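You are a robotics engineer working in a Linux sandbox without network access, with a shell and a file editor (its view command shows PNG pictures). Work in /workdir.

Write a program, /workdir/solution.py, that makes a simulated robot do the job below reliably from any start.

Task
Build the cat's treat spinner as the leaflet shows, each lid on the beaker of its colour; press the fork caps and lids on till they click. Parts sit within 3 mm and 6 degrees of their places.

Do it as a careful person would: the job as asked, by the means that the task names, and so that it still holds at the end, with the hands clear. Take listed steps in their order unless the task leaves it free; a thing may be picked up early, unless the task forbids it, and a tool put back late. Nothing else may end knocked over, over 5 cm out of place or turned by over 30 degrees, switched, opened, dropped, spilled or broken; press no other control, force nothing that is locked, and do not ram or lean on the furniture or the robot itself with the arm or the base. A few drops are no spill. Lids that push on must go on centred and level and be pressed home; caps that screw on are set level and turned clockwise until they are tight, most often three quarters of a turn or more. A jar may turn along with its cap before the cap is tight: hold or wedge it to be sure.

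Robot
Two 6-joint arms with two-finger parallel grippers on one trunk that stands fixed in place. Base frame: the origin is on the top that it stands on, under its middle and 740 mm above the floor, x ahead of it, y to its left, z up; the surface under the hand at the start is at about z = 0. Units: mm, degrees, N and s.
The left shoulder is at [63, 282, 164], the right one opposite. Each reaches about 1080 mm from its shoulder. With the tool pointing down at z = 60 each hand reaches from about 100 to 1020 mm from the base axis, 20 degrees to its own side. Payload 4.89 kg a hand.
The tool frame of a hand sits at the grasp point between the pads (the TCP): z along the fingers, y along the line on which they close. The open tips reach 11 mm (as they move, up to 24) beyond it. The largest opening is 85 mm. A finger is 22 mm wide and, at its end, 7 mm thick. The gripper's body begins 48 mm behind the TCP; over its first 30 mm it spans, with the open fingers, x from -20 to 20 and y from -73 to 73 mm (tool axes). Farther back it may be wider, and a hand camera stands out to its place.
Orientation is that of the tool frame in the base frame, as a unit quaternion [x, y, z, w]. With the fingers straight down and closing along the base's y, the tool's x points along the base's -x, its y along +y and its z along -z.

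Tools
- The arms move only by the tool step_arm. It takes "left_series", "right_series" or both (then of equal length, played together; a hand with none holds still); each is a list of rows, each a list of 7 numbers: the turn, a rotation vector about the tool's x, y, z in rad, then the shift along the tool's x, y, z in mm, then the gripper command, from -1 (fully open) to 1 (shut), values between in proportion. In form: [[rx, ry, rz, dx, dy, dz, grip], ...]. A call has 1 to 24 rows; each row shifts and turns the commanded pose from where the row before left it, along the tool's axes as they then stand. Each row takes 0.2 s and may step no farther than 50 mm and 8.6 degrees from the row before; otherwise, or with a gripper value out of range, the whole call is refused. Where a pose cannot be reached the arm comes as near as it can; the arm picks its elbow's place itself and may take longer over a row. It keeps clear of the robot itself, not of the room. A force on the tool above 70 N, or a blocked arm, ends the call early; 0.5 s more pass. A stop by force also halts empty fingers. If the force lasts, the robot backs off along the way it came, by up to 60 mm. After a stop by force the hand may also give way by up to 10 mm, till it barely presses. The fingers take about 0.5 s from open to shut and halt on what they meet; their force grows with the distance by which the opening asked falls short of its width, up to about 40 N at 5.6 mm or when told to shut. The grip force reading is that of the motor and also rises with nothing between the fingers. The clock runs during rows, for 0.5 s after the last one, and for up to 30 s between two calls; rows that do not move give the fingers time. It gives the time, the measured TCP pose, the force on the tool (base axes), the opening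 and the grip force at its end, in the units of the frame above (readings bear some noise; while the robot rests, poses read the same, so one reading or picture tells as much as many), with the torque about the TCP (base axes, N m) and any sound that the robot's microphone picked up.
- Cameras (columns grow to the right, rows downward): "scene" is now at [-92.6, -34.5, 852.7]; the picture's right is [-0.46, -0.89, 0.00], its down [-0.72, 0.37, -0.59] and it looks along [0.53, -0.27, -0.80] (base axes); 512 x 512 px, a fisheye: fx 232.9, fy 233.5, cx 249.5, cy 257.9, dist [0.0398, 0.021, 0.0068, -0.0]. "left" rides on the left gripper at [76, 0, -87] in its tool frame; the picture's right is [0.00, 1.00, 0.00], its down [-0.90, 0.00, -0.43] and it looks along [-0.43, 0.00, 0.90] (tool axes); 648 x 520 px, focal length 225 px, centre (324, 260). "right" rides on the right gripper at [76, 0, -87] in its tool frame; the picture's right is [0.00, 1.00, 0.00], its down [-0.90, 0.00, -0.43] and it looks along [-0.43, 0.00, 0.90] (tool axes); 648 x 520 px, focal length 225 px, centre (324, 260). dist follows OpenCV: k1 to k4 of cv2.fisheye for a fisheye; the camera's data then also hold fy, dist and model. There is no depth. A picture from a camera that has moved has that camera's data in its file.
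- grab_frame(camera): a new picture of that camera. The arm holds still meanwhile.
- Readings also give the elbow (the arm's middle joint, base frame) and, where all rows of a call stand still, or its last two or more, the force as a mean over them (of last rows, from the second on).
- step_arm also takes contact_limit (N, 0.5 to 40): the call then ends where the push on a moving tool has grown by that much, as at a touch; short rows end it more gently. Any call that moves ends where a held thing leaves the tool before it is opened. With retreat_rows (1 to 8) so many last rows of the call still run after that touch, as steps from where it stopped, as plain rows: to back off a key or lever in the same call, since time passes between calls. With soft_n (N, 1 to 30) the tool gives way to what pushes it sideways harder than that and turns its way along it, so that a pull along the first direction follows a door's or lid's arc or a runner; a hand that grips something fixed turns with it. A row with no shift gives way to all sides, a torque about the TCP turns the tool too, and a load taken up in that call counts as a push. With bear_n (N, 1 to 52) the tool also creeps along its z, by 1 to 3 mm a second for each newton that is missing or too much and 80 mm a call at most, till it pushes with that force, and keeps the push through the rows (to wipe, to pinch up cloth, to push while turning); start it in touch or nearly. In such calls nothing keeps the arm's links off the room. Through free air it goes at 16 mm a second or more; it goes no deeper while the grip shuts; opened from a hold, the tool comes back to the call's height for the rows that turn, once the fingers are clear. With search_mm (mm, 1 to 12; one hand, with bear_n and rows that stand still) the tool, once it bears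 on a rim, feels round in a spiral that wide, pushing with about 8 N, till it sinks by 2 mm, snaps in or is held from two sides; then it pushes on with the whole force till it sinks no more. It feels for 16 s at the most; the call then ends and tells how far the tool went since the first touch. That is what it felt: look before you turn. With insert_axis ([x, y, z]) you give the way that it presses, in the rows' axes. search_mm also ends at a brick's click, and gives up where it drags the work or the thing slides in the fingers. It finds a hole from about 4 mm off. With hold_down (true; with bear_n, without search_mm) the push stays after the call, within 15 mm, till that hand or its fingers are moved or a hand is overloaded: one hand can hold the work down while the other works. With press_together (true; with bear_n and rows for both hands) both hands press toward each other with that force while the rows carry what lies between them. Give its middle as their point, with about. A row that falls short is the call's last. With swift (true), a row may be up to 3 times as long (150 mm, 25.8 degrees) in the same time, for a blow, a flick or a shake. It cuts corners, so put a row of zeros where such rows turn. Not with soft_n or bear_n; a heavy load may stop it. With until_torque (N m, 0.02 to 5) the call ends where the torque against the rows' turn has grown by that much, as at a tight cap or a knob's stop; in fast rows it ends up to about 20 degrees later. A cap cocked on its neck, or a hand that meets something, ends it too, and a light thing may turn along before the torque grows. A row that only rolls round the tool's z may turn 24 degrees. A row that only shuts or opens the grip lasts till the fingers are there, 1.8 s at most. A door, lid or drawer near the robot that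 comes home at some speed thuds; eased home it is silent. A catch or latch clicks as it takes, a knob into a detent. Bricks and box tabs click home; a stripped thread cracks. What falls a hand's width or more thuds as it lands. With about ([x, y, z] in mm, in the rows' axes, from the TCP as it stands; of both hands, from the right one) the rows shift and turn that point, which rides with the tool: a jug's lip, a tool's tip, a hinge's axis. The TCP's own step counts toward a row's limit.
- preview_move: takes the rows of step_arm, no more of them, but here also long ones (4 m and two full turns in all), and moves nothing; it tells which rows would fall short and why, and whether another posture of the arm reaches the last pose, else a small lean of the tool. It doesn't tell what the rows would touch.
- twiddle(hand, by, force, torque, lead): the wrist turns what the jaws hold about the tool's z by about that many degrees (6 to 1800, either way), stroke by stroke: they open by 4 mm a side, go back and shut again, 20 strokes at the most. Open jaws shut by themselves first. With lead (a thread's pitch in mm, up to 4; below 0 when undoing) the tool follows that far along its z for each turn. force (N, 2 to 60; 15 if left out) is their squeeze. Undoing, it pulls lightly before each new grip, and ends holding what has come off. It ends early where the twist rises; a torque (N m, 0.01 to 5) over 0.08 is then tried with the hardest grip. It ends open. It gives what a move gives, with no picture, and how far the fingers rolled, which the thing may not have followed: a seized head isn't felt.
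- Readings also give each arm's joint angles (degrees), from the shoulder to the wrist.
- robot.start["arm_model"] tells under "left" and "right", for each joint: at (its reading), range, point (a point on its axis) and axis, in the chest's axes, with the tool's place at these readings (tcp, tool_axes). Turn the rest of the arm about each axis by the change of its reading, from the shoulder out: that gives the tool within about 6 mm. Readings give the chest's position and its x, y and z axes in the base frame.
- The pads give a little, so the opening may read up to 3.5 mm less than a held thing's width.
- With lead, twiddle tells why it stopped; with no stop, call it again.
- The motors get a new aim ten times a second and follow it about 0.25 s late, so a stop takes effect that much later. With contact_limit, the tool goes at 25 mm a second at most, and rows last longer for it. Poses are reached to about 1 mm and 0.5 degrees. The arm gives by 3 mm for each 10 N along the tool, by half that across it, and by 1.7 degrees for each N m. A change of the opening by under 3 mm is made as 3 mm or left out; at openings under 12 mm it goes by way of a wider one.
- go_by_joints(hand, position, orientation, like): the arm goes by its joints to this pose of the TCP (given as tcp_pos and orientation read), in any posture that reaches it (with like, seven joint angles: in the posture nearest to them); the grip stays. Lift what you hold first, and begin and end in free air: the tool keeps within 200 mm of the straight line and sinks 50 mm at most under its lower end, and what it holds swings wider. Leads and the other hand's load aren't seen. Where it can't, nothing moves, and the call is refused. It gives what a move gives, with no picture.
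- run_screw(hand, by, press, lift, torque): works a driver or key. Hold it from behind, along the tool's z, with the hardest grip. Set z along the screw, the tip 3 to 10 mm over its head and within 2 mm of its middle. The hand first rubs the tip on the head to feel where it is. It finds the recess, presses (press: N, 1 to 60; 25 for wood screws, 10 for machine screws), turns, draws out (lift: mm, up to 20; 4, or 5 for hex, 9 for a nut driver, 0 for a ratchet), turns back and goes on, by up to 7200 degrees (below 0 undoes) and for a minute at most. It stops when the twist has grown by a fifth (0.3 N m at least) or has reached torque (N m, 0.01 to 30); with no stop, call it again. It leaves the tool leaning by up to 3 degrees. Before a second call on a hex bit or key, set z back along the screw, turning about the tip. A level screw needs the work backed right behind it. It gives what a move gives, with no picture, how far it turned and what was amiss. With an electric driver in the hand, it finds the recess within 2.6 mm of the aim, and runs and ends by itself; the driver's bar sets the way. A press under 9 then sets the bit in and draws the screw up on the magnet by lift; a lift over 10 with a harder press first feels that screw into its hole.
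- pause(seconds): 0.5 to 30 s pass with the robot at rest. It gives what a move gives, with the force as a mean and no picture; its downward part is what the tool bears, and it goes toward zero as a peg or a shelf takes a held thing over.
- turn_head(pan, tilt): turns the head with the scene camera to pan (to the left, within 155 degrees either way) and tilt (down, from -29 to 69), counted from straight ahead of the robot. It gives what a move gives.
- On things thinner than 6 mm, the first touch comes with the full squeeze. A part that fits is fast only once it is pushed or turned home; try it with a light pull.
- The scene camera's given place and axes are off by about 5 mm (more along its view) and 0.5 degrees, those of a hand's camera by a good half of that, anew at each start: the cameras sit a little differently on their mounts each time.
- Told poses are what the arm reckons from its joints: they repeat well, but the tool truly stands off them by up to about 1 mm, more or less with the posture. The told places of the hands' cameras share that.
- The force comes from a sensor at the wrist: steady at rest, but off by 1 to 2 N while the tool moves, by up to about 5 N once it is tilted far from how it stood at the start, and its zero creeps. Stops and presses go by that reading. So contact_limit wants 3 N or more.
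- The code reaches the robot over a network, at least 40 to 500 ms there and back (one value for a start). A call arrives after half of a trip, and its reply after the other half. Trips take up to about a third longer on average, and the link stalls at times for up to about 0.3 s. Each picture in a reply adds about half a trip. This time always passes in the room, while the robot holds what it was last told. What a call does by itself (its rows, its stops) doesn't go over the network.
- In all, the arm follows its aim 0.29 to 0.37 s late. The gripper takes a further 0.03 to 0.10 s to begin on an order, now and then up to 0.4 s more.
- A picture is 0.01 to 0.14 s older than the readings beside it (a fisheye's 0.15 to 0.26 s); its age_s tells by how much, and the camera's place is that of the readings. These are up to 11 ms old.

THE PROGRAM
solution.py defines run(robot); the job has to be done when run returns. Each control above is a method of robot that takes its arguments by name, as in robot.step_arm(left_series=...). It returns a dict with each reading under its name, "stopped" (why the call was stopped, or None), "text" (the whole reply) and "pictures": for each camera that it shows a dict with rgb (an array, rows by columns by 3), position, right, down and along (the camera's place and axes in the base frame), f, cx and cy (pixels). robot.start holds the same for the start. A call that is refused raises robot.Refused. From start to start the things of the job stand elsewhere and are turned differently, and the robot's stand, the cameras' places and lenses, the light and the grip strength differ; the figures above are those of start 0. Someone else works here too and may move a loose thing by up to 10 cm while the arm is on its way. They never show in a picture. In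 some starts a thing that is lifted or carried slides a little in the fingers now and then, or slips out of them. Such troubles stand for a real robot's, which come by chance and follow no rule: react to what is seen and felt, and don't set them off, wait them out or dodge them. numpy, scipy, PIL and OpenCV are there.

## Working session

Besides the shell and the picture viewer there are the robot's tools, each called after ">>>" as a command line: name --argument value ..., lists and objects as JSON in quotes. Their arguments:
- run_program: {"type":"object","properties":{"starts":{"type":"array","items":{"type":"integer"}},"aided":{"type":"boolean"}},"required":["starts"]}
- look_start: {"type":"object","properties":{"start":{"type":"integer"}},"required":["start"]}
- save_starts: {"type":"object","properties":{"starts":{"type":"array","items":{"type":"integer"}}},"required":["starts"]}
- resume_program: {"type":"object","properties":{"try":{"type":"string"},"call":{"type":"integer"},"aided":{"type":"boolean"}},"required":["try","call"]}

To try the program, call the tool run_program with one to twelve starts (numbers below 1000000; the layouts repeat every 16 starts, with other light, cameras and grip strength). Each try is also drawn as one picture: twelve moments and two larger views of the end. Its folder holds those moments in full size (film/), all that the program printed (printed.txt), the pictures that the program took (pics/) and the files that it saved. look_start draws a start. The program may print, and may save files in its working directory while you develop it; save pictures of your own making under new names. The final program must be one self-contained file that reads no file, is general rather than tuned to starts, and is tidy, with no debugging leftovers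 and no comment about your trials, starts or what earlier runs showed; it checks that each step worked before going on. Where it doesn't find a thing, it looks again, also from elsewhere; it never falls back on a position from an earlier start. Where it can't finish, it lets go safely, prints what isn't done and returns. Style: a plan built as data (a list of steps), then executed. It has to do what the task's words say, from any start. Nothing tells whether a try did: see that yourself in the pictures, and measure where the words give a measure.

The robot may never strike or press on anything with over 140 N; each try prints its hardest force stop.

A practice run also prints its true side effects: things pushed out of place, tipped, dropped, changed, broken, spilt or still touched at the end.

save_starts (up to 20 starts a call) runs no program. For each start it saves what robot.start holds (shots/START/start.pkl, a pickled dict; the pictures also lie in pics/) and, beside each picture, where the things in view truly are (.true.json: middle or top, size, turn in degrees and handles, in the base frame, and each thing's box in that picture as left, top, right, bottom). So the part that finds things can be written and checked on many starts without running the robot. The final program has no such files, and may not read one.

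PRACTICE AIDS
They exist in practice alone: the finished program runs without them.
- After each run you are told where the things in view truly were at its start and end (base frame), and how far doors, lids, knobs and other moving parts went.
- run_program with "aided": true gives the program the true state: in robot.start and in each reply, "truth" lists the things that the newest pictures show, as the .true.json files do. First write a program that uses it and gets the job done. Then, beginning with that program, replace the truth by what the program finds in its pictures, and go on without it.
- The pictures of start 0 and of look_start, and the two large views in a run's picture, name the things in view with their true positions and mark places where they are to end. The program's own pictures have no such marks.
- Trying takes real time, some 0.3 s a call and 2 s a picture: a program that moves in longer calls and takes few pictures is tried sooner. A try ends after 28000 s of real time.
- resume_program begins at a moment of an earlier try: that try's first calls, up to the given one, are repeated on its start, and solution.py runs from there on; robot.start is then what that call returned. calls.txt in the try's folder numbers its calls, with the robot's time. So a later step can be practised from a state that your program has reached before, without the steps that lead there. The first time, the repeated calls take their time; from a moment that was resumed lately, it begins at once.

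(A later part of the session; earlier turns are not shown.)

```bash
cd /workdir; cat dev/src/50_rig.py dev/src/60_planner.py dev/src/80_plan.py
```

```text
# ---------------------------------------------------------------- moving the arms

ROW_MM, ROW_DEGREES, CALL_ROWS = 48.0, 8.3, 24


class Rig:
    """The robot, with what was last asked of each arm and what it last read."""

    def __init__(self, robot):
        self.robot, self.reply, self.clicks = robot, robot.start, 0
        self.offset = {hand: np.eye(4) for hand in HANDS}
        self.asked = {hand: self.pose(hand) for hand in HANDS}
        self.opening = {hand: FULL_OPENING for hand in HANDS}

    def pose(self, hand):
        rotation = Rotation.from_quat(self.reply[hand + "_orientation"]).as_matrix()
        return frame(rotation, self.reply[hand + "_tcp_pos"]) @ self.offset[hand]

    def width(self, hand):
        return self.reply[hand + "_grip_width"]

    def correct(self, hand, tool):
        """From now on read the hand's pose so that it agrees with this finer measure of it."""
        change = inverse(self.pose(hand)) @ tool
        self.offset[hand], self.asked[hand] = self.offset[hand] @ change, self.asked[hand] @ change

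    def picture(self, hand):
        return self._listen(self.robot.grab_frame(camera=hand))["pictures"][hand]

    def step(self, hand, poses, **options):
        """One call of step_arm; True if it ran to its end."""
        self.reply = self._listen(self.robot.step_arm(**{hand + "_series": self._rows(hand, poses)}, **options))
        whole = not (self.reply["stopped"] or "out of reach" in self.reply["text"])
        lag = np.abs(untwist(inverse(poses[-1]) @ self.pose(hand))) / np.repeat([1.5, 0.5], 3)
        if not whole or "bear_n" in options:
            self.asked[hand] = self.pose(hand)
        elif "contact_limit" in options:
            self.asked[hand] = poses[-1]
        else:
            self.asked[hand] = blend(poses[-1], self.pose(hand), 1.0 if lag.max() > 1 else 0.25)
        return whole

    def follow(self, hand, way, pace=ROW_MM, **options):
        """Move through these poses in rows of at most pace mm; True if the hand got there."""
        poses = self._paced([self.asked[hand]] + list(way), pace)
        return all(self.step(hand, poses[i:i + CALL_ROWS], **options)
                   for i in range(0, len(poses), CALL_ROWS))

    def grip(self, hand, opening):
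        self.opening[hand] = min(opening, FULL_OPENING)
        self.step(hand, [self.asked[hand]])
        return self.width(hand)

    def reachable(self, hand, pose):
        """Whether the robot itself finds the straight way to this pose within its reach."""
        rows = self._rows(hand, self._paced([self.asked[hand], pose], 20)[:CALL_ROWS])
        return "fall short" not in self.robot.preview_move(**{hand + "_series": rows})["text"]

    def _listen(self, reply):
        self.clicks += any(word in str(reply.get("heard")) for word in ("snap", "click"))
        return reply

    def _rows(self, hand, poses):
        grip = 1 - 2 * self.opening[hand] / FULL_OPENING
        steps = [untwist(inverse(a) @ b) for a, b in zip([self.asked[hand]] + poses, poses)]
        return [np.radians(s[3:]).tolist() + s[:3].tolist() + [float(grip)] for s in steps]

    @staticmethod
    def _paced(way, pace):
        steps = np.array([untwist(inverse(a) @ b) for a, b in zip(way, way[1:])])
        cost = np.maximum(np.linalg.norm(steps[:, :3], axis=1) / pace,
                          np.linalg.norm(steps[:, 3:], axis=1) / ROW_DEGREES) + 1e-6
        marks = np.linspace(0, cost.sum(), int(np.ceil(cost.sum())) + 1)[1:-1]
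        places = np.interp(marks, np.r_[0, np.cumsum(cost)], np.arange(len(way)))
        return [blend(way[int(p)], way[int(p) + 1], p % 1) for p in places] + [way[-1]]
# ---------------------------------------------------------------- choosing grasps and places

Hold = namedtuple("Hold", "point yaw width cost seats")
Grasp = namedtuple("Grasp", "pose width cost seats stands")
Move = namedtuple("Move", "cost hand thing grasp width park goal")
Put = namedtuple("Put", "cost goal park")

# Where the pads may take each kind of part; with some holds it can only be set down elsewhere.
HOLDS = dict(
    trough=[Hold((x, 0, 17), 0, 50, abs(x) / 25, True) for x in range(-80, 81, 20)],
    upright=[Hold((0, 0, z), yaw, width, abs(z - 100) / 40 + yaw / 90, z == 100)
             for z in (100, 56, 14) for yaw, width in ((0, 30), (90, 18))],
    beaker=[Hold((0, 0, z), yaw, 50, (70 - z) / 40 + (yaw > 0), (z, yaw) == (70, 0))
            for z, step in ((70, 30), (28, 15), (14, 15)) for yaw in range(0, 180, step)],
    cap=[Hold((0, 0, 10), 0, 36.8, 0, True), Hold((0, 0, 10), 90, 24, 1, False)],
    lid=[Hold((0, 0, 10), 0, 56.8, 0, True)])
LOWEST_TIPS = dict(trough=11.0, upright=3.0, beaker=3.0, cap=3.5, lid=3.5)
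PRESS_OPENING = dict(cap=12.0, lid=30.0)
BITE, PLAY, MOST_TILT, MOST_SEATING_TILT = 12.0, 14.0, 62.0, 45.0
FAR_LOOKS, NEAR_LOOK, LIFT, HOVER = (130.0, 75.0), 45.0, 14.0, 55.0
SWITCH_COST, FAILURE_COST = 0.4, 4.0
# Where an idle hand may wait: the arm's turn toward the middle, the hand's reach and its height.
PARKS = [(0, 360, 400), (-25, 360, 400), (-50, 360, 400), (25, 360, 400), (0, 230, 580), (30, 230, 580),
         (-90, 360, 400)]


def raised(tool, width, floor):
    """The tool pose, raised where that is needed to keep the finger tips above a floor."""
    corners = [(x, y, tip_reach(width)) for x in (-PAD_HALF, PAD_HALF) for y in (-width / 2 - 7, width / 2 + 7)]
    return shift(z=max(floor - apply(tool, corners)[:, 2].min(), 0)) @ tool


def rest_for(shape, tool):
    """How a part so held can be set down with a steep hand: standing, or else on its side."""
    over = twist(np.r_[0, 0, 0, 90 * unit(tool[:3, 1] * (1, 1, 0))])
    return shape.resting(next((rest for rest in (np.eye(4), over) if steep(rest @ tool)), inverse(over)))


def clears_table(tool, width):
    balls = hand_balls(width + PLAY)
    return (apply(tool, balls[:, :3])[:, 2] - balls[:, 3]).min() > 1


@functools.cache
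def grasps_of(kind, shape):
    """Tool poses in the part's frame with which it can be set down again, the handiest first."""
    grasps = []
    for hold, tilt in itertools.product(HOLDS[kind], range(-150, 151, 15)):
        tool = tool_pose(*hold.point, hold.yaw, tilt) @ shift(z=BITE - tip_reach(hold.width))
        rest, stands = rest_for(shape, tool), abs(tilt) <= MOST_TILT
        tool = raised(rest @ tool, hold.width, LOWEST_TIPS[kind] if stands else 3.0)
        cost = hold.cost + (abs(tilt) / 15) ** 1.3 * (1.3 if tilt > 0 else 0.9)
        if clears_table(tool, hold.width):
            seats = hold.seats and abs(tilt) <= MOST_SEATING_TILT
            grasps.append(Grasp(inverse(rest) @ tool, hold.width, cost, seats, stands))
    return sorted(grasps, key=lambda grasp: grasp.cost)


def spins_of(thing):
    """The turns about its axis that leave a part as it was."""
    return [turn("z", yaw) for yaw in range(0, 360, 15 if thing.kind == "lid" else 180)]


def steep(tool):
    """Whether the fingers point down well enough and close nearly level."""
    return angle_between(tool[:3, 2], -UP) <= MOST_TILT and abs(tool[2, 1]) < 0.2


def park_pose(hand, park):
    pan, reach, height = park
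    x, y, z = apply(flat(*SHOULDER[:2], pan), (reach, WRIST_SIDEWAYS, height)) * MIRROR[hand]
    return tool_pose(x, y, z, pan * MIRROR[hand][1])


class Planner:
    """Picks the hand, the grasp and the other arm's place for each move of a part."""

    def __init__(self, world, rig):
        self.world, self.rig, self.failures, self.busy = world, rig, [], None
        self.parked = {hand: PARKS[0] for hand in HANDS}
        self.later_pans = {hand: (-np.inf, np.inf) for hand in HANDS}

    def space(self, hand, opening, other_pose=None, skip=(), load=None):
        other = [] if other_pose is None else arm_capsules(OTHER[hand], other_pose, FULL_OPENING)
        capsules = MAST + [(a, b, radius + ARM_MARGIN) for a, b, radius in other]
        return Space(hand, self.rig.pose(hand), opening, self.world.blocks(*skip), capsules, load)

    def parks(self, hand):
        """The places where an idle arm can wait, the handiest first."""
        poses = [park_pose(hand, park) for park in PARKS]
        free = self.space(hand, FULL_OPENING).room(poses) >= AMPLE_ROOM
        pan = np.degrees(joints_for(hand, [self.rig.pose(hand)])[0, 0])
        return (list(itertools.compress(PARKS, free & self._stay_open(hand, poses)))
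                or list(itertools.compress(PARKS, free)) or [(pan, 230, 580)])

    def foresee(self, shape, seat):
        """Note how far the arms can turn away from the base once a part stands in this seat."""
        pose = self.world.base.pose @ seat
        blocks = [block._replace(pose=pose @ block.pose) for block in shape.blocks]
        self.later_pans = {hand: free_pans(hand, tool_pose(*pose[:2, 3], 200), blocks) for hand in HANDS}

    def _stay_open(self, hand, tools):
        joints, (low, high) = joints_for(hand, tools), self.later_pans[hand]
        return np.isfinite(joints).all(1) & (low < joints[:, 0]) & (joints[:, 0] < high)

    def cut_off(self, thing):
        """Whether the part that is built in next will keep the arms from turning to a loose part."""
        if not np.isfinite(list(self.later_pans.values())).any():
            return False
        tools = np.array([shift(z=LIFT) @ thing.pose @ spin @ grasp.pose for spin in spins_of(thing)
                          for grasp in grasps_of(thing.kind, thing.shape) if grasp.cost < 3])
        fitting = {hand: self.space(hand, FULL_OPENING, skip=self.world.known()).room(tools) >= AMPLE_ROOM
                   for hand in HANDS}
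        return (np.any(list(fitting.values()))
                and not any((fitting[hand] & self._stay_open(hand, tools)).any() for hand in HANDS))

    def hemming(self):
        """The loose parts that keep an arm from turning on its foot."""
        return [thing for thing in self.world.loose() if thing.kind in HOLDS and np.isfinite(
            [free_pans(hand, self.rig.pose(hand), thing.blocks()) for hand in HANDS]).any()]

    def roomiest(self, hand, opening, ways, skip=()):
        """Of some ways, each a list of tool poses: the best one's cost, its index and the other
        arm's place."""
        ways, best = np.array(ways), (np.inf, None, None)
        rolls = np.nan_to_num(np.abs(joints_for(hand, ways[:, 0])[:, 5]))
        handicaps = 0.2 * rolls + [self._failed(hand, way[0]) for way in ways]
        alone = self.space(hand, opening, skip=skip).room(ways[:, 0]) >= LEAST_ROOM
        parks, present = self.parks(OTHER[hand]) if alone.any() else [], self.parked[OTHER[hand]]
        for park in sorted(parks, key=lambda park: park != present):
            bother = SWITCH_COST * (park != present)
            hopeful = np.flatnonzero(alone & (handicaps + bother < best[0] - 0.5))
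            if not len(hopeful):
                break
            space = self.space(hand, opening, park_pose(OTHER[hand], park), skip)
            room = space.room(ways[hopeful].reshape(-1, 4, 4)).reshape(len(hopeful), -1).min(1)
            costs = np.where(room < LEAST_ROOM, np.inf, np.maximum(AMPLE_ROOM - room, 0))
            costs += handicaps[hopeful] + bother
            if costs.min() < best[0]:
                best = (costs.min(), hopeful[costs.argmin()], park)
        return best

    def _failed(self, hand, tool):
        gaps = [np.abs(untwist(inverse(pose) @ tool)) for h, pose in self.failures if h == hand]
        return FAILURE_COST * sum(gap[:3].max() < 12 and gap[3:].max() < 12 for gap in gaps)

    def pick(self, hand, thing, grasp):
        """The best way to take a thing with this grasp, as a move without a goal; or None."""
        tools = [thing.pose @ spin @ grasp.pose for spin in spins_of(thing)]
        tools = np.array([raised(tool, grasp.width, 3.0) for tool in tools if steep(tool)])
        if len(tools):
            space = self.space(hand, grasp.width + PLAY, skip=[thing])
            tools = tools[space.room(shift(z=LIFT) @ tools) >= LEAST_ROOM]
        for extra, far in enumerate(FAR_LOOKS if len(tools) else ()):
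            ways = [[tool @ shift(z=-back) for back in (0, 12, *np.linspace(25, far, 4))] for tool in tools]
            cost, index, park = self.roomiest(hand, grasp.width + PLAY, ways)
            if index is not None:
                cost += 3 * extra + SWITCH_COST * (hand != self.busy)
                return Move(cost, hand, thing, inverse(thing.pose) @ tools[index], grasp.width, park, None)
        return None

    def put(self, move, goals):
        """The best of these poses for the part, given how it is held; its cost is infinite if the
        hand cannot bring it to any."""
        goals = [goal for goal in goals if steep(goal @ move.grasp)]
        if not goals:
            return Put(np.inf, None, None)
        tools = [goal @ move.grasp for goal in goals]
        ways = [[shift(z=rise) @ tool for rise in (0, 25, HOVER + 20)] + [tool @ shift(z=-60)] for tool in tools]
        cost, index, park = self.roomiest(move.hand, move.width + PLAY, ways, skip=[move.thing])
        return Put(cost, None if index is None else goals[index], park)

    def seats(self, thing, grasp, seat):
        """The poses in which a part so held fills its seat."""
        goals = [self.world.base.pose @ seat @ spin for spin in spins_of(thing)]
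        if thing.kind == "lid":
            goals = [goal for goal in goals if abs((goal @ grasp)[:3, 1] @ self.world.base.pose[:3, 0]) < 0.13]
        return goals

    def direct(self, thing, seat, ceiling=np.inf):
        """The best move that takes a thing straight to its seat; or None."""
        best = None
        for grasp, hand in itertools.product(grasps_of(thing.kind, thing.shape), HANDS):
            move = grasp.seats and grasp.cost < ceiling and self.pick(hand, thing, grasp)
            if move and grasp.cost + move.cost < ceiling:
                cost = grasp.cost + move.cost + self.put(move, self.seats(thing, move.grasp, seat)).cost
                if cost < ceiling:
                    best, ceiling = move._replace(cost=cost), cost
        return best

    def press(self, thing):
        """The best way to set the finger tips on top of a built-in part, as a move; or None."""
        opening, top, moves = PRESS_OPENING[thing.kind], thing.shape.corners[:, 2].max(), []
        for hand, tilt in itertools.product(HANDS, (0, -15, 15, -30, 30)):
            tool = tool_pose(0, 0, top, 0, tilt) @ shift(-PAD_HALF * np.sign(tilt), 0, -tip_reach(opening))
            move = Move(0, hand, thing, tool, opening, None, None)
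            put = self.put(move, self.seats(thing, tool, thing.seat))
            cost = put.cost + abs(tilt) / 4 + (hand != self.busy)
            moves += [move._replace(cost=cost, park=put.park, goal=put.goal)] if np.isfinite(cost) else []
        return min(moves, key=lambda move: move.cost, default=None)

    def free_spots(self, thing):
        """Places on the table that are well clear of all else, the handiest first."""
        low, high = self.world.bounds()
        spots = np.array([(x, y, 10) for x in np.arange(low[0] + 90, high[0] - 90, 30)
                          for y in np.arange(low[1] + 90, high[1] - 90, 30)])
        gap = np.min([block_distance(spots, b) for b in self.world.blocks(thing)], axis=0)
        gap -= np.linalg.norm(thing.shape.corners[:, :2], axis=1).max()
        reach = np.sort([np.linalg.norm((spots - SHOULDER * MIRROR[hand])[:, :2], axis=1) for hand in HANDS], 0)
        from_mast = np.linalg.norm(spots[:, :2], axis=1)
        cost = (ramp(gap, 75, 25) * 3 + ramp(reach[0], 360, 230) * 3 + ramp(reach[1], 650, 900) * 2
                + ramp(from_mast, 300, 150) * 3 + np.linalg.norm(spots - thing.middle, axis=1) / 300)
        chosen, free = [], (gap > 25) & (reach[0] > 245) & (from_mast > 180)
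        tools = [shift(*spot) @ DOWN for spot in spots]
        free &= np.any([self._stay_open(hand, tools) for hand in HANDS], axis=0)
        for _, tool in self.failures:
            cost += FAILURE_COST * (np.linalg.norm(spots[:, :2] - tool[:2, 3], axis=1) < 50)
        for spot in spots[free][np.argsort(cost[free])]:
            if len(chosen) < 6 and all(np.linalg.norm(spot - other) > 70 for other in chosen):
                chosen.append(spot)
        return chosen

    def picks(self, thing, standing):
        """Moves that take a thing so that it can be set down standing, or only on its side."""
        for grasp, hand in itertools.product(grasps_of(thing.kind, thing.shape), HANDS):
            move = grasp.stands == standing and self.pick(hand, thing, grasp)
            if move:
                yield move._replace(cost=move.cost + grasp.cost)

    def relay(self, thing, seat=None):
        """A move that sets a thing down in a free place, standing or else on its side; or None."""
        moves = (move for standing in (True, False) for move in
                 sorted(itertools.islice(self.picks(thing, standing), 8 if standing else 3), key=lambda move: move.cost))
        return next(filter(None, (self.set_down(move, seat) for move in moves)), None)

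    def make_room(self, things, seat=None):
        """A move that takes one of these parts to a handier place, or else one that is in their way."""
        others = [other for thing in things for other in self.world.leaning_on(thing)]
        others += self.hemming() if things else []
        others += [other for thing in things for other in self.world.crowding(thing)]
        relays = (self.relay(thing, seat if thing in things else None) for thing in things + others
                  if not self.world.leaning_on(thing))
        return next(filter(None, relays), None)

    def set_down(self, move, seat=None):
        """The move with a free place on the table as its goal, from which the part can be brought
        on toward a seat; or None."""
        rest = rest_for(move.thing.shape, move.grasp)
        for spot in self.free_spots(move.thing):
            goals = [flat(*spot[:2], yaw) @ rest for yaw in range(0, 360, 30)]
            for _ in range(2):
                goal = self.put(move, goals).goal
                if goal is None:
                    break
                if self._leads_on(move.thing, goal, seat):
                    return move._replace(goal=goal)
                goals = [other for other in goals if abs((other @ inverse(goal))[0, 0]) < 0.8]
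        return None

    def _leads_on(self, thing, pose, seat):
        before, thing.pose = thing.pose, pose
        if seat is None:
            good = not self.cut_off(thing)
        else:
            good = self.direct(thing, seat) if tilt_of(pose) < 1 else next(self.picks(thing, True), None)
        thing.pose = before
        return bool(good)

    def viewpoints(self, hand, place, load=None, skip=()):
        """Tool poses from which a hand's camera sees a place from near by and from several sides."""
        tools = np.array([tool_pose(*place[:2], 30, yaw, pitch) @ shift(aside, 0, -back)
                          for yaw in range(0, 360, 30)
                          for pitch, aside, back in ((0, 60, 190), (-25, 0, 220), (20, 0, 220))])
        space = self.space(hand, FULL_OPENING, park_pose(OTHER[hand], self.parked[OTHER[hand]]), skip, load)
        tools = tools[space.room(tools) >= AMPLE_ROOM]
        sides = unit(apply(tools, CAMERA_MOUNT[:3, 3]) - place)[:, :2]
        chosen, gaps = [], np.linalg.norm(sides, axis=1)
        while len(chosen) < 4 and (gaps > 0.25).any():
            chosen.append(gaps.argmax())
            gaps = np.minimum(gaps + (len(chosen) == 1), np.linalg.norm(sides - sides[chosen[-1]], axis=1))
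        return sorted(tools[chosen], key=lambda tool: joints_for(hand, [tool])[0, 5])
# ---------------------------------------------------------------- the plan

Step = namedtuple("Step", "stage part seat entry play push clicks host")
BEAKERS_X = (SOCKETS_X[1:] + SOCKETS_X[:-1]) / 2

# For each part: its picture in the leaflet, its seat on the base, how far above that it begins to
# enter, how far above it the part may seem to stop, how hard it is then pushed home (N), whether
# it clicks, and the kind of part that takes it.
PLAN = (
    [Step(2, "trough", shift(0, RECESS_Y, 20), 7, 2.2, 0, False, None)]
    + [Step(3, "upright", shift(x, SOCKETS_Y, 9), 18, 5, 14, False, None) for x in SOCKETS_X]
    + [Step(4, f"{colour} beaker", shift(x, SOCKETS_Y, 51), 19, 5, 0, False, "upright")
       for colour, x in zip(COLOURS, BEAKERS_X)]
    + [Step(5, "cap", shift(x, SOCKETS_Y, 116.5), 5.5, 2.8, 24, True, "upright") for x in SOCKETS_X]
    + [Step(6, f"{colour} lid", shift(x, SOCKETS_Y, 123), 8, 3.5, 24, True, "beaker")
       for colour, x in zip(COLOURS, BEAKERS_X)])


def in_order(steps, base_pose):
    """The leaflet's order; within a picture, parts that would hem in a shoulder come last."""
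    def shoulder_gap(step):
        place = (base_pose @ step.seat)[:2, 3]
        return min(300, *(np.linalg.norm(place - (SHOULDER * MIRROR[hand])[:2]) for hand in HANDS))

    return sorted(steps, key=lambda step: (step.stage, -shoulder_gap(step)))


def run(robot):
    builder, steps = Builder(robot), PLAN
    try:
        builder.survey()
        steps = in_order(steps, builder.world.base.pose)
        while steps:
            builder.build_in(steps[0])
            steps.pop(0)
    except (Trouble, Impasse, robot.Refused) as trouble:
        print(f"Stopped: {trouble}. Not built in: {', '.join(step.part for step in steps)}.")
    builder.finish()
```

```bash
cd /workdir; cat dev/src/70_builder.py
```

```text
# ---------------------------------------------------------------- doing the job

# Survey poses of the left hand as x, y, z, yaw and pitch; the right hand's are mirrored.
HIGH_VIEWS = [(480, 286, 330, 0, -10), (300, 286, 330, 0, -25), (280, 60, 330, 0, -20), (480, 20, 330, 0, -10)]
ROLLED_VIEWS = [(290, 70, 250, 75, 0), (290, 40, 250, -90, 0), (250, 20, 250, -165, 0)]
MORE_VIEWS = [(330, 470, 330, 0, -25), (560, 430, 330, 0, -10), (60, 130, 330, -60, -10), (-20, 150, 330, -90, 10)]
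JUST_TAKEN, IN_HAND = np.array([2, 0.4, 0, 0, 0, 0.1]), np.array([0.12, 0.12, 2, 0.05, 0.3, 0.05])
SIDEWAYS = np.array([0.7, 0.7, 0, 0, 0, 0])
# How a load may slip between the pads, and how much better that must fit a picture to be believed.
Slip = namedtuple("Slip", "slack reaches gain")
SINKING = Slip(np.array([0, 0, 8, 0, 0, 0.0]), (14, 7, 4), -0.05)
ROLLING = Slip(np.array([0, 0, 0, 0, 0, 12.0]), (18, 10, 5, 3), 0.04)
SLIDING = Slip(np.array([8, 0, 0, 0, 0, 0.0]), (14, 7, 4), 0.25)
TIPPING = Slip(np.array([3, 0, 3, 0, 10, 0.0]), (14, 7, 4), 0.3)
MOST_MOVES, MOST_SETBACKS = 20, 3


class Builder:
    """Finds the parts, and brings each to its seat."""

    def __init__(self, robot):
        self.rig, self.world = Rig(robot), World()
        self.planner, self.held = Planner(self.world, self.rig), None

    # ------------------------------------------------------------ moving

    def load(self, hand):
        """What the hand carries, as balls in the tool frame, and the things that they stand for."""
        if not self.held or self.held.hand != hand:
            return None, []
        points = apply(inverse(self.held.grasp), self.held.thing.shape.outline())
        return np.c_[points, np.ones(len(points))], [self.held.thing]

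    def space(self, hand):
        load, skip = self.load(hand)
        opening = self.held.width if skip else self.rig.opening[hand]
        return self.planner.space(hand, opening, self.rig.pose(OTHER[hand]), skip, load)

    def feel(self, hand, way, **options):
        """Move through some poses, minding the load; True if nothing stopped the hand."""
        arrived = self.rig.follow(hand, way, **options)
        if self.held and self.held.hand == hand:
            self.mind_load()
        return arrived

    def mind_load(self):
        hand, thing = self.held.hand, self.held.thing
        thing.pose = self.rig.pose(hand) @ inverse(self.held.grasp)
        if self.rig.width(hand) < self.held.width - 6 or "left the tool" in str(self.rig.reply["stopped"]):
            self.held = None
            self.world.lose(thing)
            raise Trouble(f"the {thing.name} is not in the fingers")

    def move(self, hand, way, **options):
        if not self.feel(hand, way, **options):
            raise Trouble(f"the {hand} arm did not get to {way[-1][:3, 3].round()}")

    def travel(self, hand, goal):
        legs = self.space(hand).route(self.rig.asked[hand], goal)
        if legs is None:
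            raise NoWay(f"the {hand} arm has no way to {goal[:3, 3].round()}")
        for leg in legs:
            self.move(hand, leg)

    def park(self, hand, park=None):
        park = park or self.planner.parks(hand)[0]
        goal = park_pose(hand, park)
        if np.abs(untwist(inverse(goal) @ self.rig.pose(hand))).max() > 5:
            self.travel(hand, goal)
        self.planner.parked[hand] = park

    def make_way(self, hand, park=None):
        """Park the other arm; the hand first draws back if it is in the way."""
        self.planner.busy = hand
        try:
            self.park(OTHER[hand], park)
        except NoWay:
            self.park(hand)
            self.park(OTHER[hand], park)

    # ------------------------------------------------------------ looking

    def look(self, hand, resting=None):
        """A picture from the hand's camera, which also tells how its load sits in the fingers.
        A load that is not lifted yet comes with the pose in which it rested."""
        picture = self.rig.picture(hand)
        capsules = MAST + [capsule for h in HANDS for capsule in
                           arm_capsules(h, self.rig.pose(h), self.rig.width(h))[:9 if h == hand else None]]
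        view = View(picture, hand, self.world.mounts, self.rig.width(hand), capsules)
        self.rig.correct(hand, view.tool)
        if self.held and self.held.hand == hand:
            self.mind_load()
            self.fit_load(view, resting)
            view.clear = view.clear_of([self.held.thing])
        if self.world.measured:
            view.keep_to_table(*self.world.bounds())
        return view

    def fit_load(self, view, resting):
        """Measure where the pads have taken the load, or how it has slipped between them since."""
        thing, scene = self.held.thing, self.world.known()
        across = unit(np.cross(view.tool[:3, 1], UP))
        pads = frame(np.c_[across, np.cross(UP, across), UP],
                     apply(view.tool, (0, 0, tip_reach(self.held.width) - BITE / 2)))
        slips = [SINKING] + [ROLLING] * (thing.kind == "beaker") + [SLIDING, TIPPING] * bool(thing.shape.radius > 40)
        if resting is not None:
            thing.pose = shift(z=(resting - thing.pose)[2, 3]) @ thing.pose
            slips = [Slip(JUST_TAKEN + (0, 0, 0, 0, 0, 2 * (thing.kind == "beaker")), (5, 3, 2, 2), -0.05)]
        merit = evidence([view], [thing], scene)[0]
        for slip in slips:
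            before = thing.pose
            fit([view], [Body([thing], thing.pose if slip is ROLLING else pads, slip.slack)], scene, slip.reaches)
            if resting is None:
                fit([view], [Body([thing], pads, IN_HAND)], scene, (3, 2))
            after = evidence([view], [thing], scene)[0]
            thing.pose, merit = (thing.pose, after) if after > max(merit + slip.gain, GONE) else (before, merit)
        self.held = self.held._replace(grasp=inverse(thing.pose) @ view.tool)

    def visit(self, hand, poses):
        """Pictures from those of some poses that the hand can get to."""
        views = []
        if not self.load(hand)[1]:
            self.rig.opening[hand] = FULL_OPENING
        for pose in poses:
            if self.space(hand).room([pose])[0] >= LEAST_ROOM:
                with contextlib.suppress(NoWay):
                    self.travel(hand, pose)
                    views.append(self.look(hand))
        return views

    def tour(self, rows):
        """Pictures from some survey poses, by both hands."""
        views = []
        for hand in HANDS:
            self.make_way(hand)
            side = -MIRROR[hand][1]
            views += self.visit(hand, [tool_pose(x, side * y, z, side * yaw, pitch) for x, y, z, yaw, pitch in rows])
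        return views

    def survey(self):
        """Find the table and the things, and learn how the cameras sit on the hands."""
        for hand in HANDS:
            self.move(hand, [shift(z=400 - self.rig.pose(hand)[2, 3]) @ self.rig.pose(hand)])
        views = self.tour(HIGH_VIEWS)
        self.world.measure_table(views)
        self.world.search(views, passes=[(SURE, False)])
        views += self.tour(ROLLED_VIEWS)
        self.world.calibrate(views)
        self.world.search(views)
        if self.world.lost():
            views += self.tour(MORE_VIEWS)
            self.world.search(views)
        self.world.calibrate(views)
        for thing in self.world.known():
            if tilt_of(thing.pose) > 1:
                self.world.lose(thing)
        self.find("base")

    def examine(self, place):
        """Pictures of a place from near by and from several sides."""
        hands = [self.held.hand] if self.held else HANDS
        options = [(self.planner.viewpoints(hand, place, *self.load(hand)), hand) for hand in hands]
        poses, hand = max(options, key=lambda option: (len(option[0]), option[1] == self.planner.busy))
        self.make_way(hand, self.planner.parked[OTHER[hand]])
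        return self.visit(hand, poses)

    def find(self, needed):
        """Look for what is lost: near where it was, then, if it is needed now, all over the table."""
        for thing in self.world.lost():
            if thing.pose is None and thing.near is not None:
                place, thing.near = thing.near, None
                views = self.examine(place)
                self.notice(*views)
                self.world.search(views, place, 220)
        for lift in (0, -50, 50):
            if self.world.base.pose is not None and any(t.name == needed for t in self.world.loose()):
                return
            views = self.tour([(x, y, z + lift, yaw + lift, pitch) for x, y, z, yaw, pitch in HIGH_VIEWS + MORE_VIEWS])
            self.notice(*views)
            self.world.search(views)
        if self.world.base.pose is None or not any(t.name == needed for t in self.world.loose()):
            raise Impasse(f"the {'base' if self.world.base.pose is None else needed} is not to be found")

    def notice(self, *views):
        """Count as lost what these pictures no longer show in its place; True if there is any."""
        gone = self.world.missed(views, *([self.held.thing] if self.held else []))
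        for thing in gone:
            self.world.lose(thing)
        return bool(gone)

    # ------------------------------------------------------------ taking and putting

    def choose(self, step):
        """The next move toward this step: its part to the seat or to a handier place. Parts that are
        in the way, or that it would cut off from the arms, first go to a free place."""
        things, best = [t for t in self.world.loose() if t.name == step.part], None
        self.planner.foresee(things[0].shape, step.seat)
        cut_off = [t for t in self.world.loose() if t.kind in HOLDS and t not in things and self.planner.cut_off(t)]
        for thing in things:
            if not self.world.leaning_on(thing):
                best = self.planner.direct(thing, step.seat, best.cost if best else np.inf) or best
        best = self.planner.make_room(cut_off) or best or self.planner.make_room(things, step.seat)
        if not best:
            for thing in things:
                self.world.lose(thing)
            raise Trouble(f"no grasp fits the {step.part}")
        return best

    def take(self, move):
        hand, thing = move.hand, move.thing
        self.planner.failures.append((hand, thing.pose @ move.grasp))
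        self.make_way(hand, move.park)
        self.rig.opening[hand] = move.width + PLAY
        looks = [thing.pose @ move.grasp @ shift(z=-back) for back in FAR_LOOKS]
        self.travel(hand, looks[int(self.space(hand).room(looks)[0] < LEAST_ROOM)])
        for back in (NEAR_LOOK, 25):
            view = self.look(hand)
            if not self.world.track([view], thing):
                self.world.lose(thing)
            if thing.pose is None or self.notice(view):
                raise Trouble(f"things are not as they were round the {thing.name}")
            tool = thing.pose @ move.grasp
            way = [tool @ shift(z=-gap) for gap in (0, 20, 45)]
            if self.space(hand).room(way).min() < 0.5 or back == NEAR_LOOK and not self.rig.reachable(hand, tool):
                raise Trouble(f"there is no room to take the {thing.name} so")
            self.move(hand, [tool @ shift(z=-back)], pace=25)
        if not self.feel(hand, [tool], pace=5, contact_limit=8):
            self.move(hand, [tool @ shift(z=-60)])
            self.world.lose(thing)
            raise Trouble(f"the fingers met something at the {thing.name}")
        if abs(self.rig.grip(hand, 0) - move.width) > 4:
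            self.rig.grip(hand, move.width + PLAY)
            self.move(hand, [tool @ shift(z=-60)])
            self.world.lose(thing)
            raise Trouble(f"the fingers did not close on the {thing.name} as they should")
        self.planner.failures.pop()
        self.held = move
        self.look(hand, resting=tool @ inverse(move.grasp))
        if not self.feel(hand, [shift(z=LIFT) @ tool], pace=5, contact_limit=10):
            self.release()
            raise Trouble(f"the {thing.name} is held fast")

    def bring(self, goals, height):
        """Carry the load to a height over the best of these poses, and return that pose."""
        put = self.planner.put(self.held, goals)
        if put.goal is None:
            raise Trouble(f"the {self.held.thing.name} cannot be brought there as it is held")
        self.planner.failures.append((self.held.hand, put.goal @ self.held.grasp))
        self.make_way(self.held.hand, put.park)
        self.travel(self.held.hand, shift(z=height) @ put.goal @ self.held.grasp)
        if not self.rig.reachable(self.held.hand, put.goal @ self.held.grasp):
            raise Trouble(f"the place for the {self.held.thing.name} is out of reach")
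        self.planner.failures.pop()
        return put.goal

    def lower(self, goal, depth, force):
        """Lower the load toward a pose, at most so far past it, till it meets this force. Returns
        how far above the pose it ends."""
        hand = self.held.hand
        self.feel(hand, [shift(z=-depth) @ goal @ self.held.grasp], pace=1.6, contact_limit=force)
        return (self.held.thing.pose - goal)[2, 3]

    def release(self):
        """Let go of the load where it is, draw back, and return a picture of it."""
        hand, tool, width = self.held.hand, self.rig.pose(self.held.hand), self.held.width
        if np.linalg.norm((self.rig.asked[hand] - tool)[:3, 3]) > 2:
            self.rig.follow(hand, [tool], pace=4)
        self.held = None
        self.rig.grip(hand, width + PLAY)
        self.move(hand, [tool @ shift(z=-60)], pace=15)
        return self.look(hand)

    def set_down(self):
        """Put the load down in a free place on the table."""
        move = self.held if self.held.goal is not None else self.planner.set_down(self.held)
        self.held = self.held._replace(goal=None)
        if move is None:
            raise Trouble(f"there is no place to set the {self.held.thing.name} down")
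        goal = self.bring([move.goal], HOVER)
        if self.notice(self.look(move.hand)):
            raise Trouble("things have moved round the free place")
        self.move(move.hand, [shift(z=8) @ goal @ self.held.grasp], pace=20)
        self.lower(goal, 8, 4)
        view = self.release()
        move.thing.pose = goal
        if not self.world.track([view], move.thing):
            self.world.lose(move.thing)

    # ------------------------------------------------------------ building in

    def aim(self, views, step, spin):
        """Where the pictures show the seat, given how the parts that take the new one stand."""
        base = self.world.base
        if not self.world.track(views, base):
            self.world.lose(base)
            raise Trouble("the base is not where it was")
        offsets = []
        for host in self.world.built_in():
            if host.kind == step.host and abs(host.seat[0, 3] - step.seat[0, 3]) < 50:
                fit(views, [Body([host], host.pose, SIDEWAYS)], self.world.known(), (4, 2.5, 2))
                offsets.append((host.pose - base.pose @ host.seat)[:3, 3])
        return shift(*np.mean(offsets or [np.zeros(3)], axis=0)) @ base.pose @ step.seat @ spin

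    def insert(self, step):
        """Bring the load into its seat, push it home and let go of it."""
        hand, thing = self.held.hand, self.held.thing
        goal = self.bring(self.planner.seats(thing, self.held.grasp, step.seat), step.entry + HOVER)
        spin, views = inverse(self.world.base.pose @ step.seat) @ goal, []
        for gap in (7, 3):
            views.append(self.look(hand))
            goal = self.aim(views, step, spin)
            self.move(hand, [shift(z=step.entry + gap) @ goal @ self.held.grasp], pace=15)
        self.rig.clicks = 0
        left = self.lower(goal, 5, 6)
        if step.push and left < step.entry - 1 and not self.rig.clicks:
            left = self.lower(goal, 3 + 0.3 * step.push, step.push)
        if left > step.play and not self.rig.clicks:
            way_down = (-UP @ self.rig.pose(hand)[:3, :3]).tolist()
            self.rig.step(hand, [self.rig.asked[hand]] * 3, bear_n=max(step.push, 10), search_mm=4,
                          insert_axis=way_down)
            self.feel(hand, [self.rig.pose(hand)])
            left = (thing.pose - goal)[2, 3]
        if left > step.play and not self.rig.clicks:
            self.feel(hand, [shift(z=step.entry + 15 - left) @ self.rig.pose(hand)], pace=5, contact_limit=10)
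            raise Trouble(f"the {thing.name} stuck {left:.0f} mm above its seat")
        view = self.release()
        thing.pose, thing.seat = goal, step.seat
        if not (step.clicks and self.rig.clicks):
            self.check(thing, view)

    def check(self, thing, view):
        """Make sure that a part sits in its seat; if it does not, it counts as loose again."""
        if self.world.sits([view], thing):
            return
        views = self.examine(thing.middle)
        if not self.world.sits(views, thing):
            thing.seat = None
            self.world.fit_freely(views, thing)
            if evidence(views, [thing], self.world.known())[0] < LIKELY:
                self.world.lose(thing)
            raise Trouble(f"the {thing.name} does not sit in its place")

    def press(self, thing):
        """Press a part in its seat with the finger tips on its top, till it clicks."""
        move = self.planner.press(thing)
        if move is None:
            raise Trouble(f"no hand can press the {thing.name}")
        hand, tool = move.hand, move.goal @ move.grasp
        self.planner.failures.append((hand, tool))
        self.make_way(hand, move.park)
        self.rig.opening[hand] = move.width
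        self.travel(hand, shift(z=25) @ tool)
        self.move(hand, [shift(z=8) @ tool], pace=8)
        for force in (25, 40):
            if not self.rig.clicks:
                self.rig.follow(hand, [shift(z=-4 - 0.3 * force) @ tool], pace=1.6, contact_limit=force)
        self.move(hand, [shift(z=25) @ tool], pace=12)
        if not self.rig.clicks:
            self.rig.opening[hand] = FULL_OPENING
            self.move(hand, [shift(z=60) @ tool], pace=15)
            self.check(thing, self.look(hand))
            raise Trouble(f"the {thing.name} did not click")
        self.planner.failures.pop()

    def build_in(self, step):
        """Do one step of the plan, trying again after each trouble."""
        setbacks = 0
        for _ in range(MOST_MOVES):
            try:
                if not self.world.part_in(step.seat):
                    self.find(step.part)
                    if not self.held:
                        setbacks = 0
                        self.take(self.choose(step))
                    if self.held.goal is not None or self.held.thing.name != step.part or setbacks >= MOST_SETBACKS:
                        self.set_down()
                        continue
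                    self.insert(step)
                if step.clicks and not self.rig.clicks:
                    self.press(self.world.part_in(step.seat))
                return
            except Trouble as trouble:
                setbacks += 1
                print(f"{step.part}: {trouble}")
        raise Impasse(f"the {step.part} could not be built in")

    def let_go(self):
        """Set the load down in a free place, or else on whatever lies under it."""
        try:
            self.set_down()
        except Trouble:
            if self.held:
                thing = self.held.thing
                self.lower(thing.shape.resting(thing.pose, *thing.middle[:2]), 8, 4)
                self.release()

    def finish(self):
        """Put down what is still held, and draw both hands clear."""
        for hand in sorted(HANDS, key=lambda hand: hand != self.planner.busy):
            try:
                if self.held:
                    self.let_go()
                self.park(hand)
            except Trouble as trouble:
                print(f"While drawing back: {trouble}")
```

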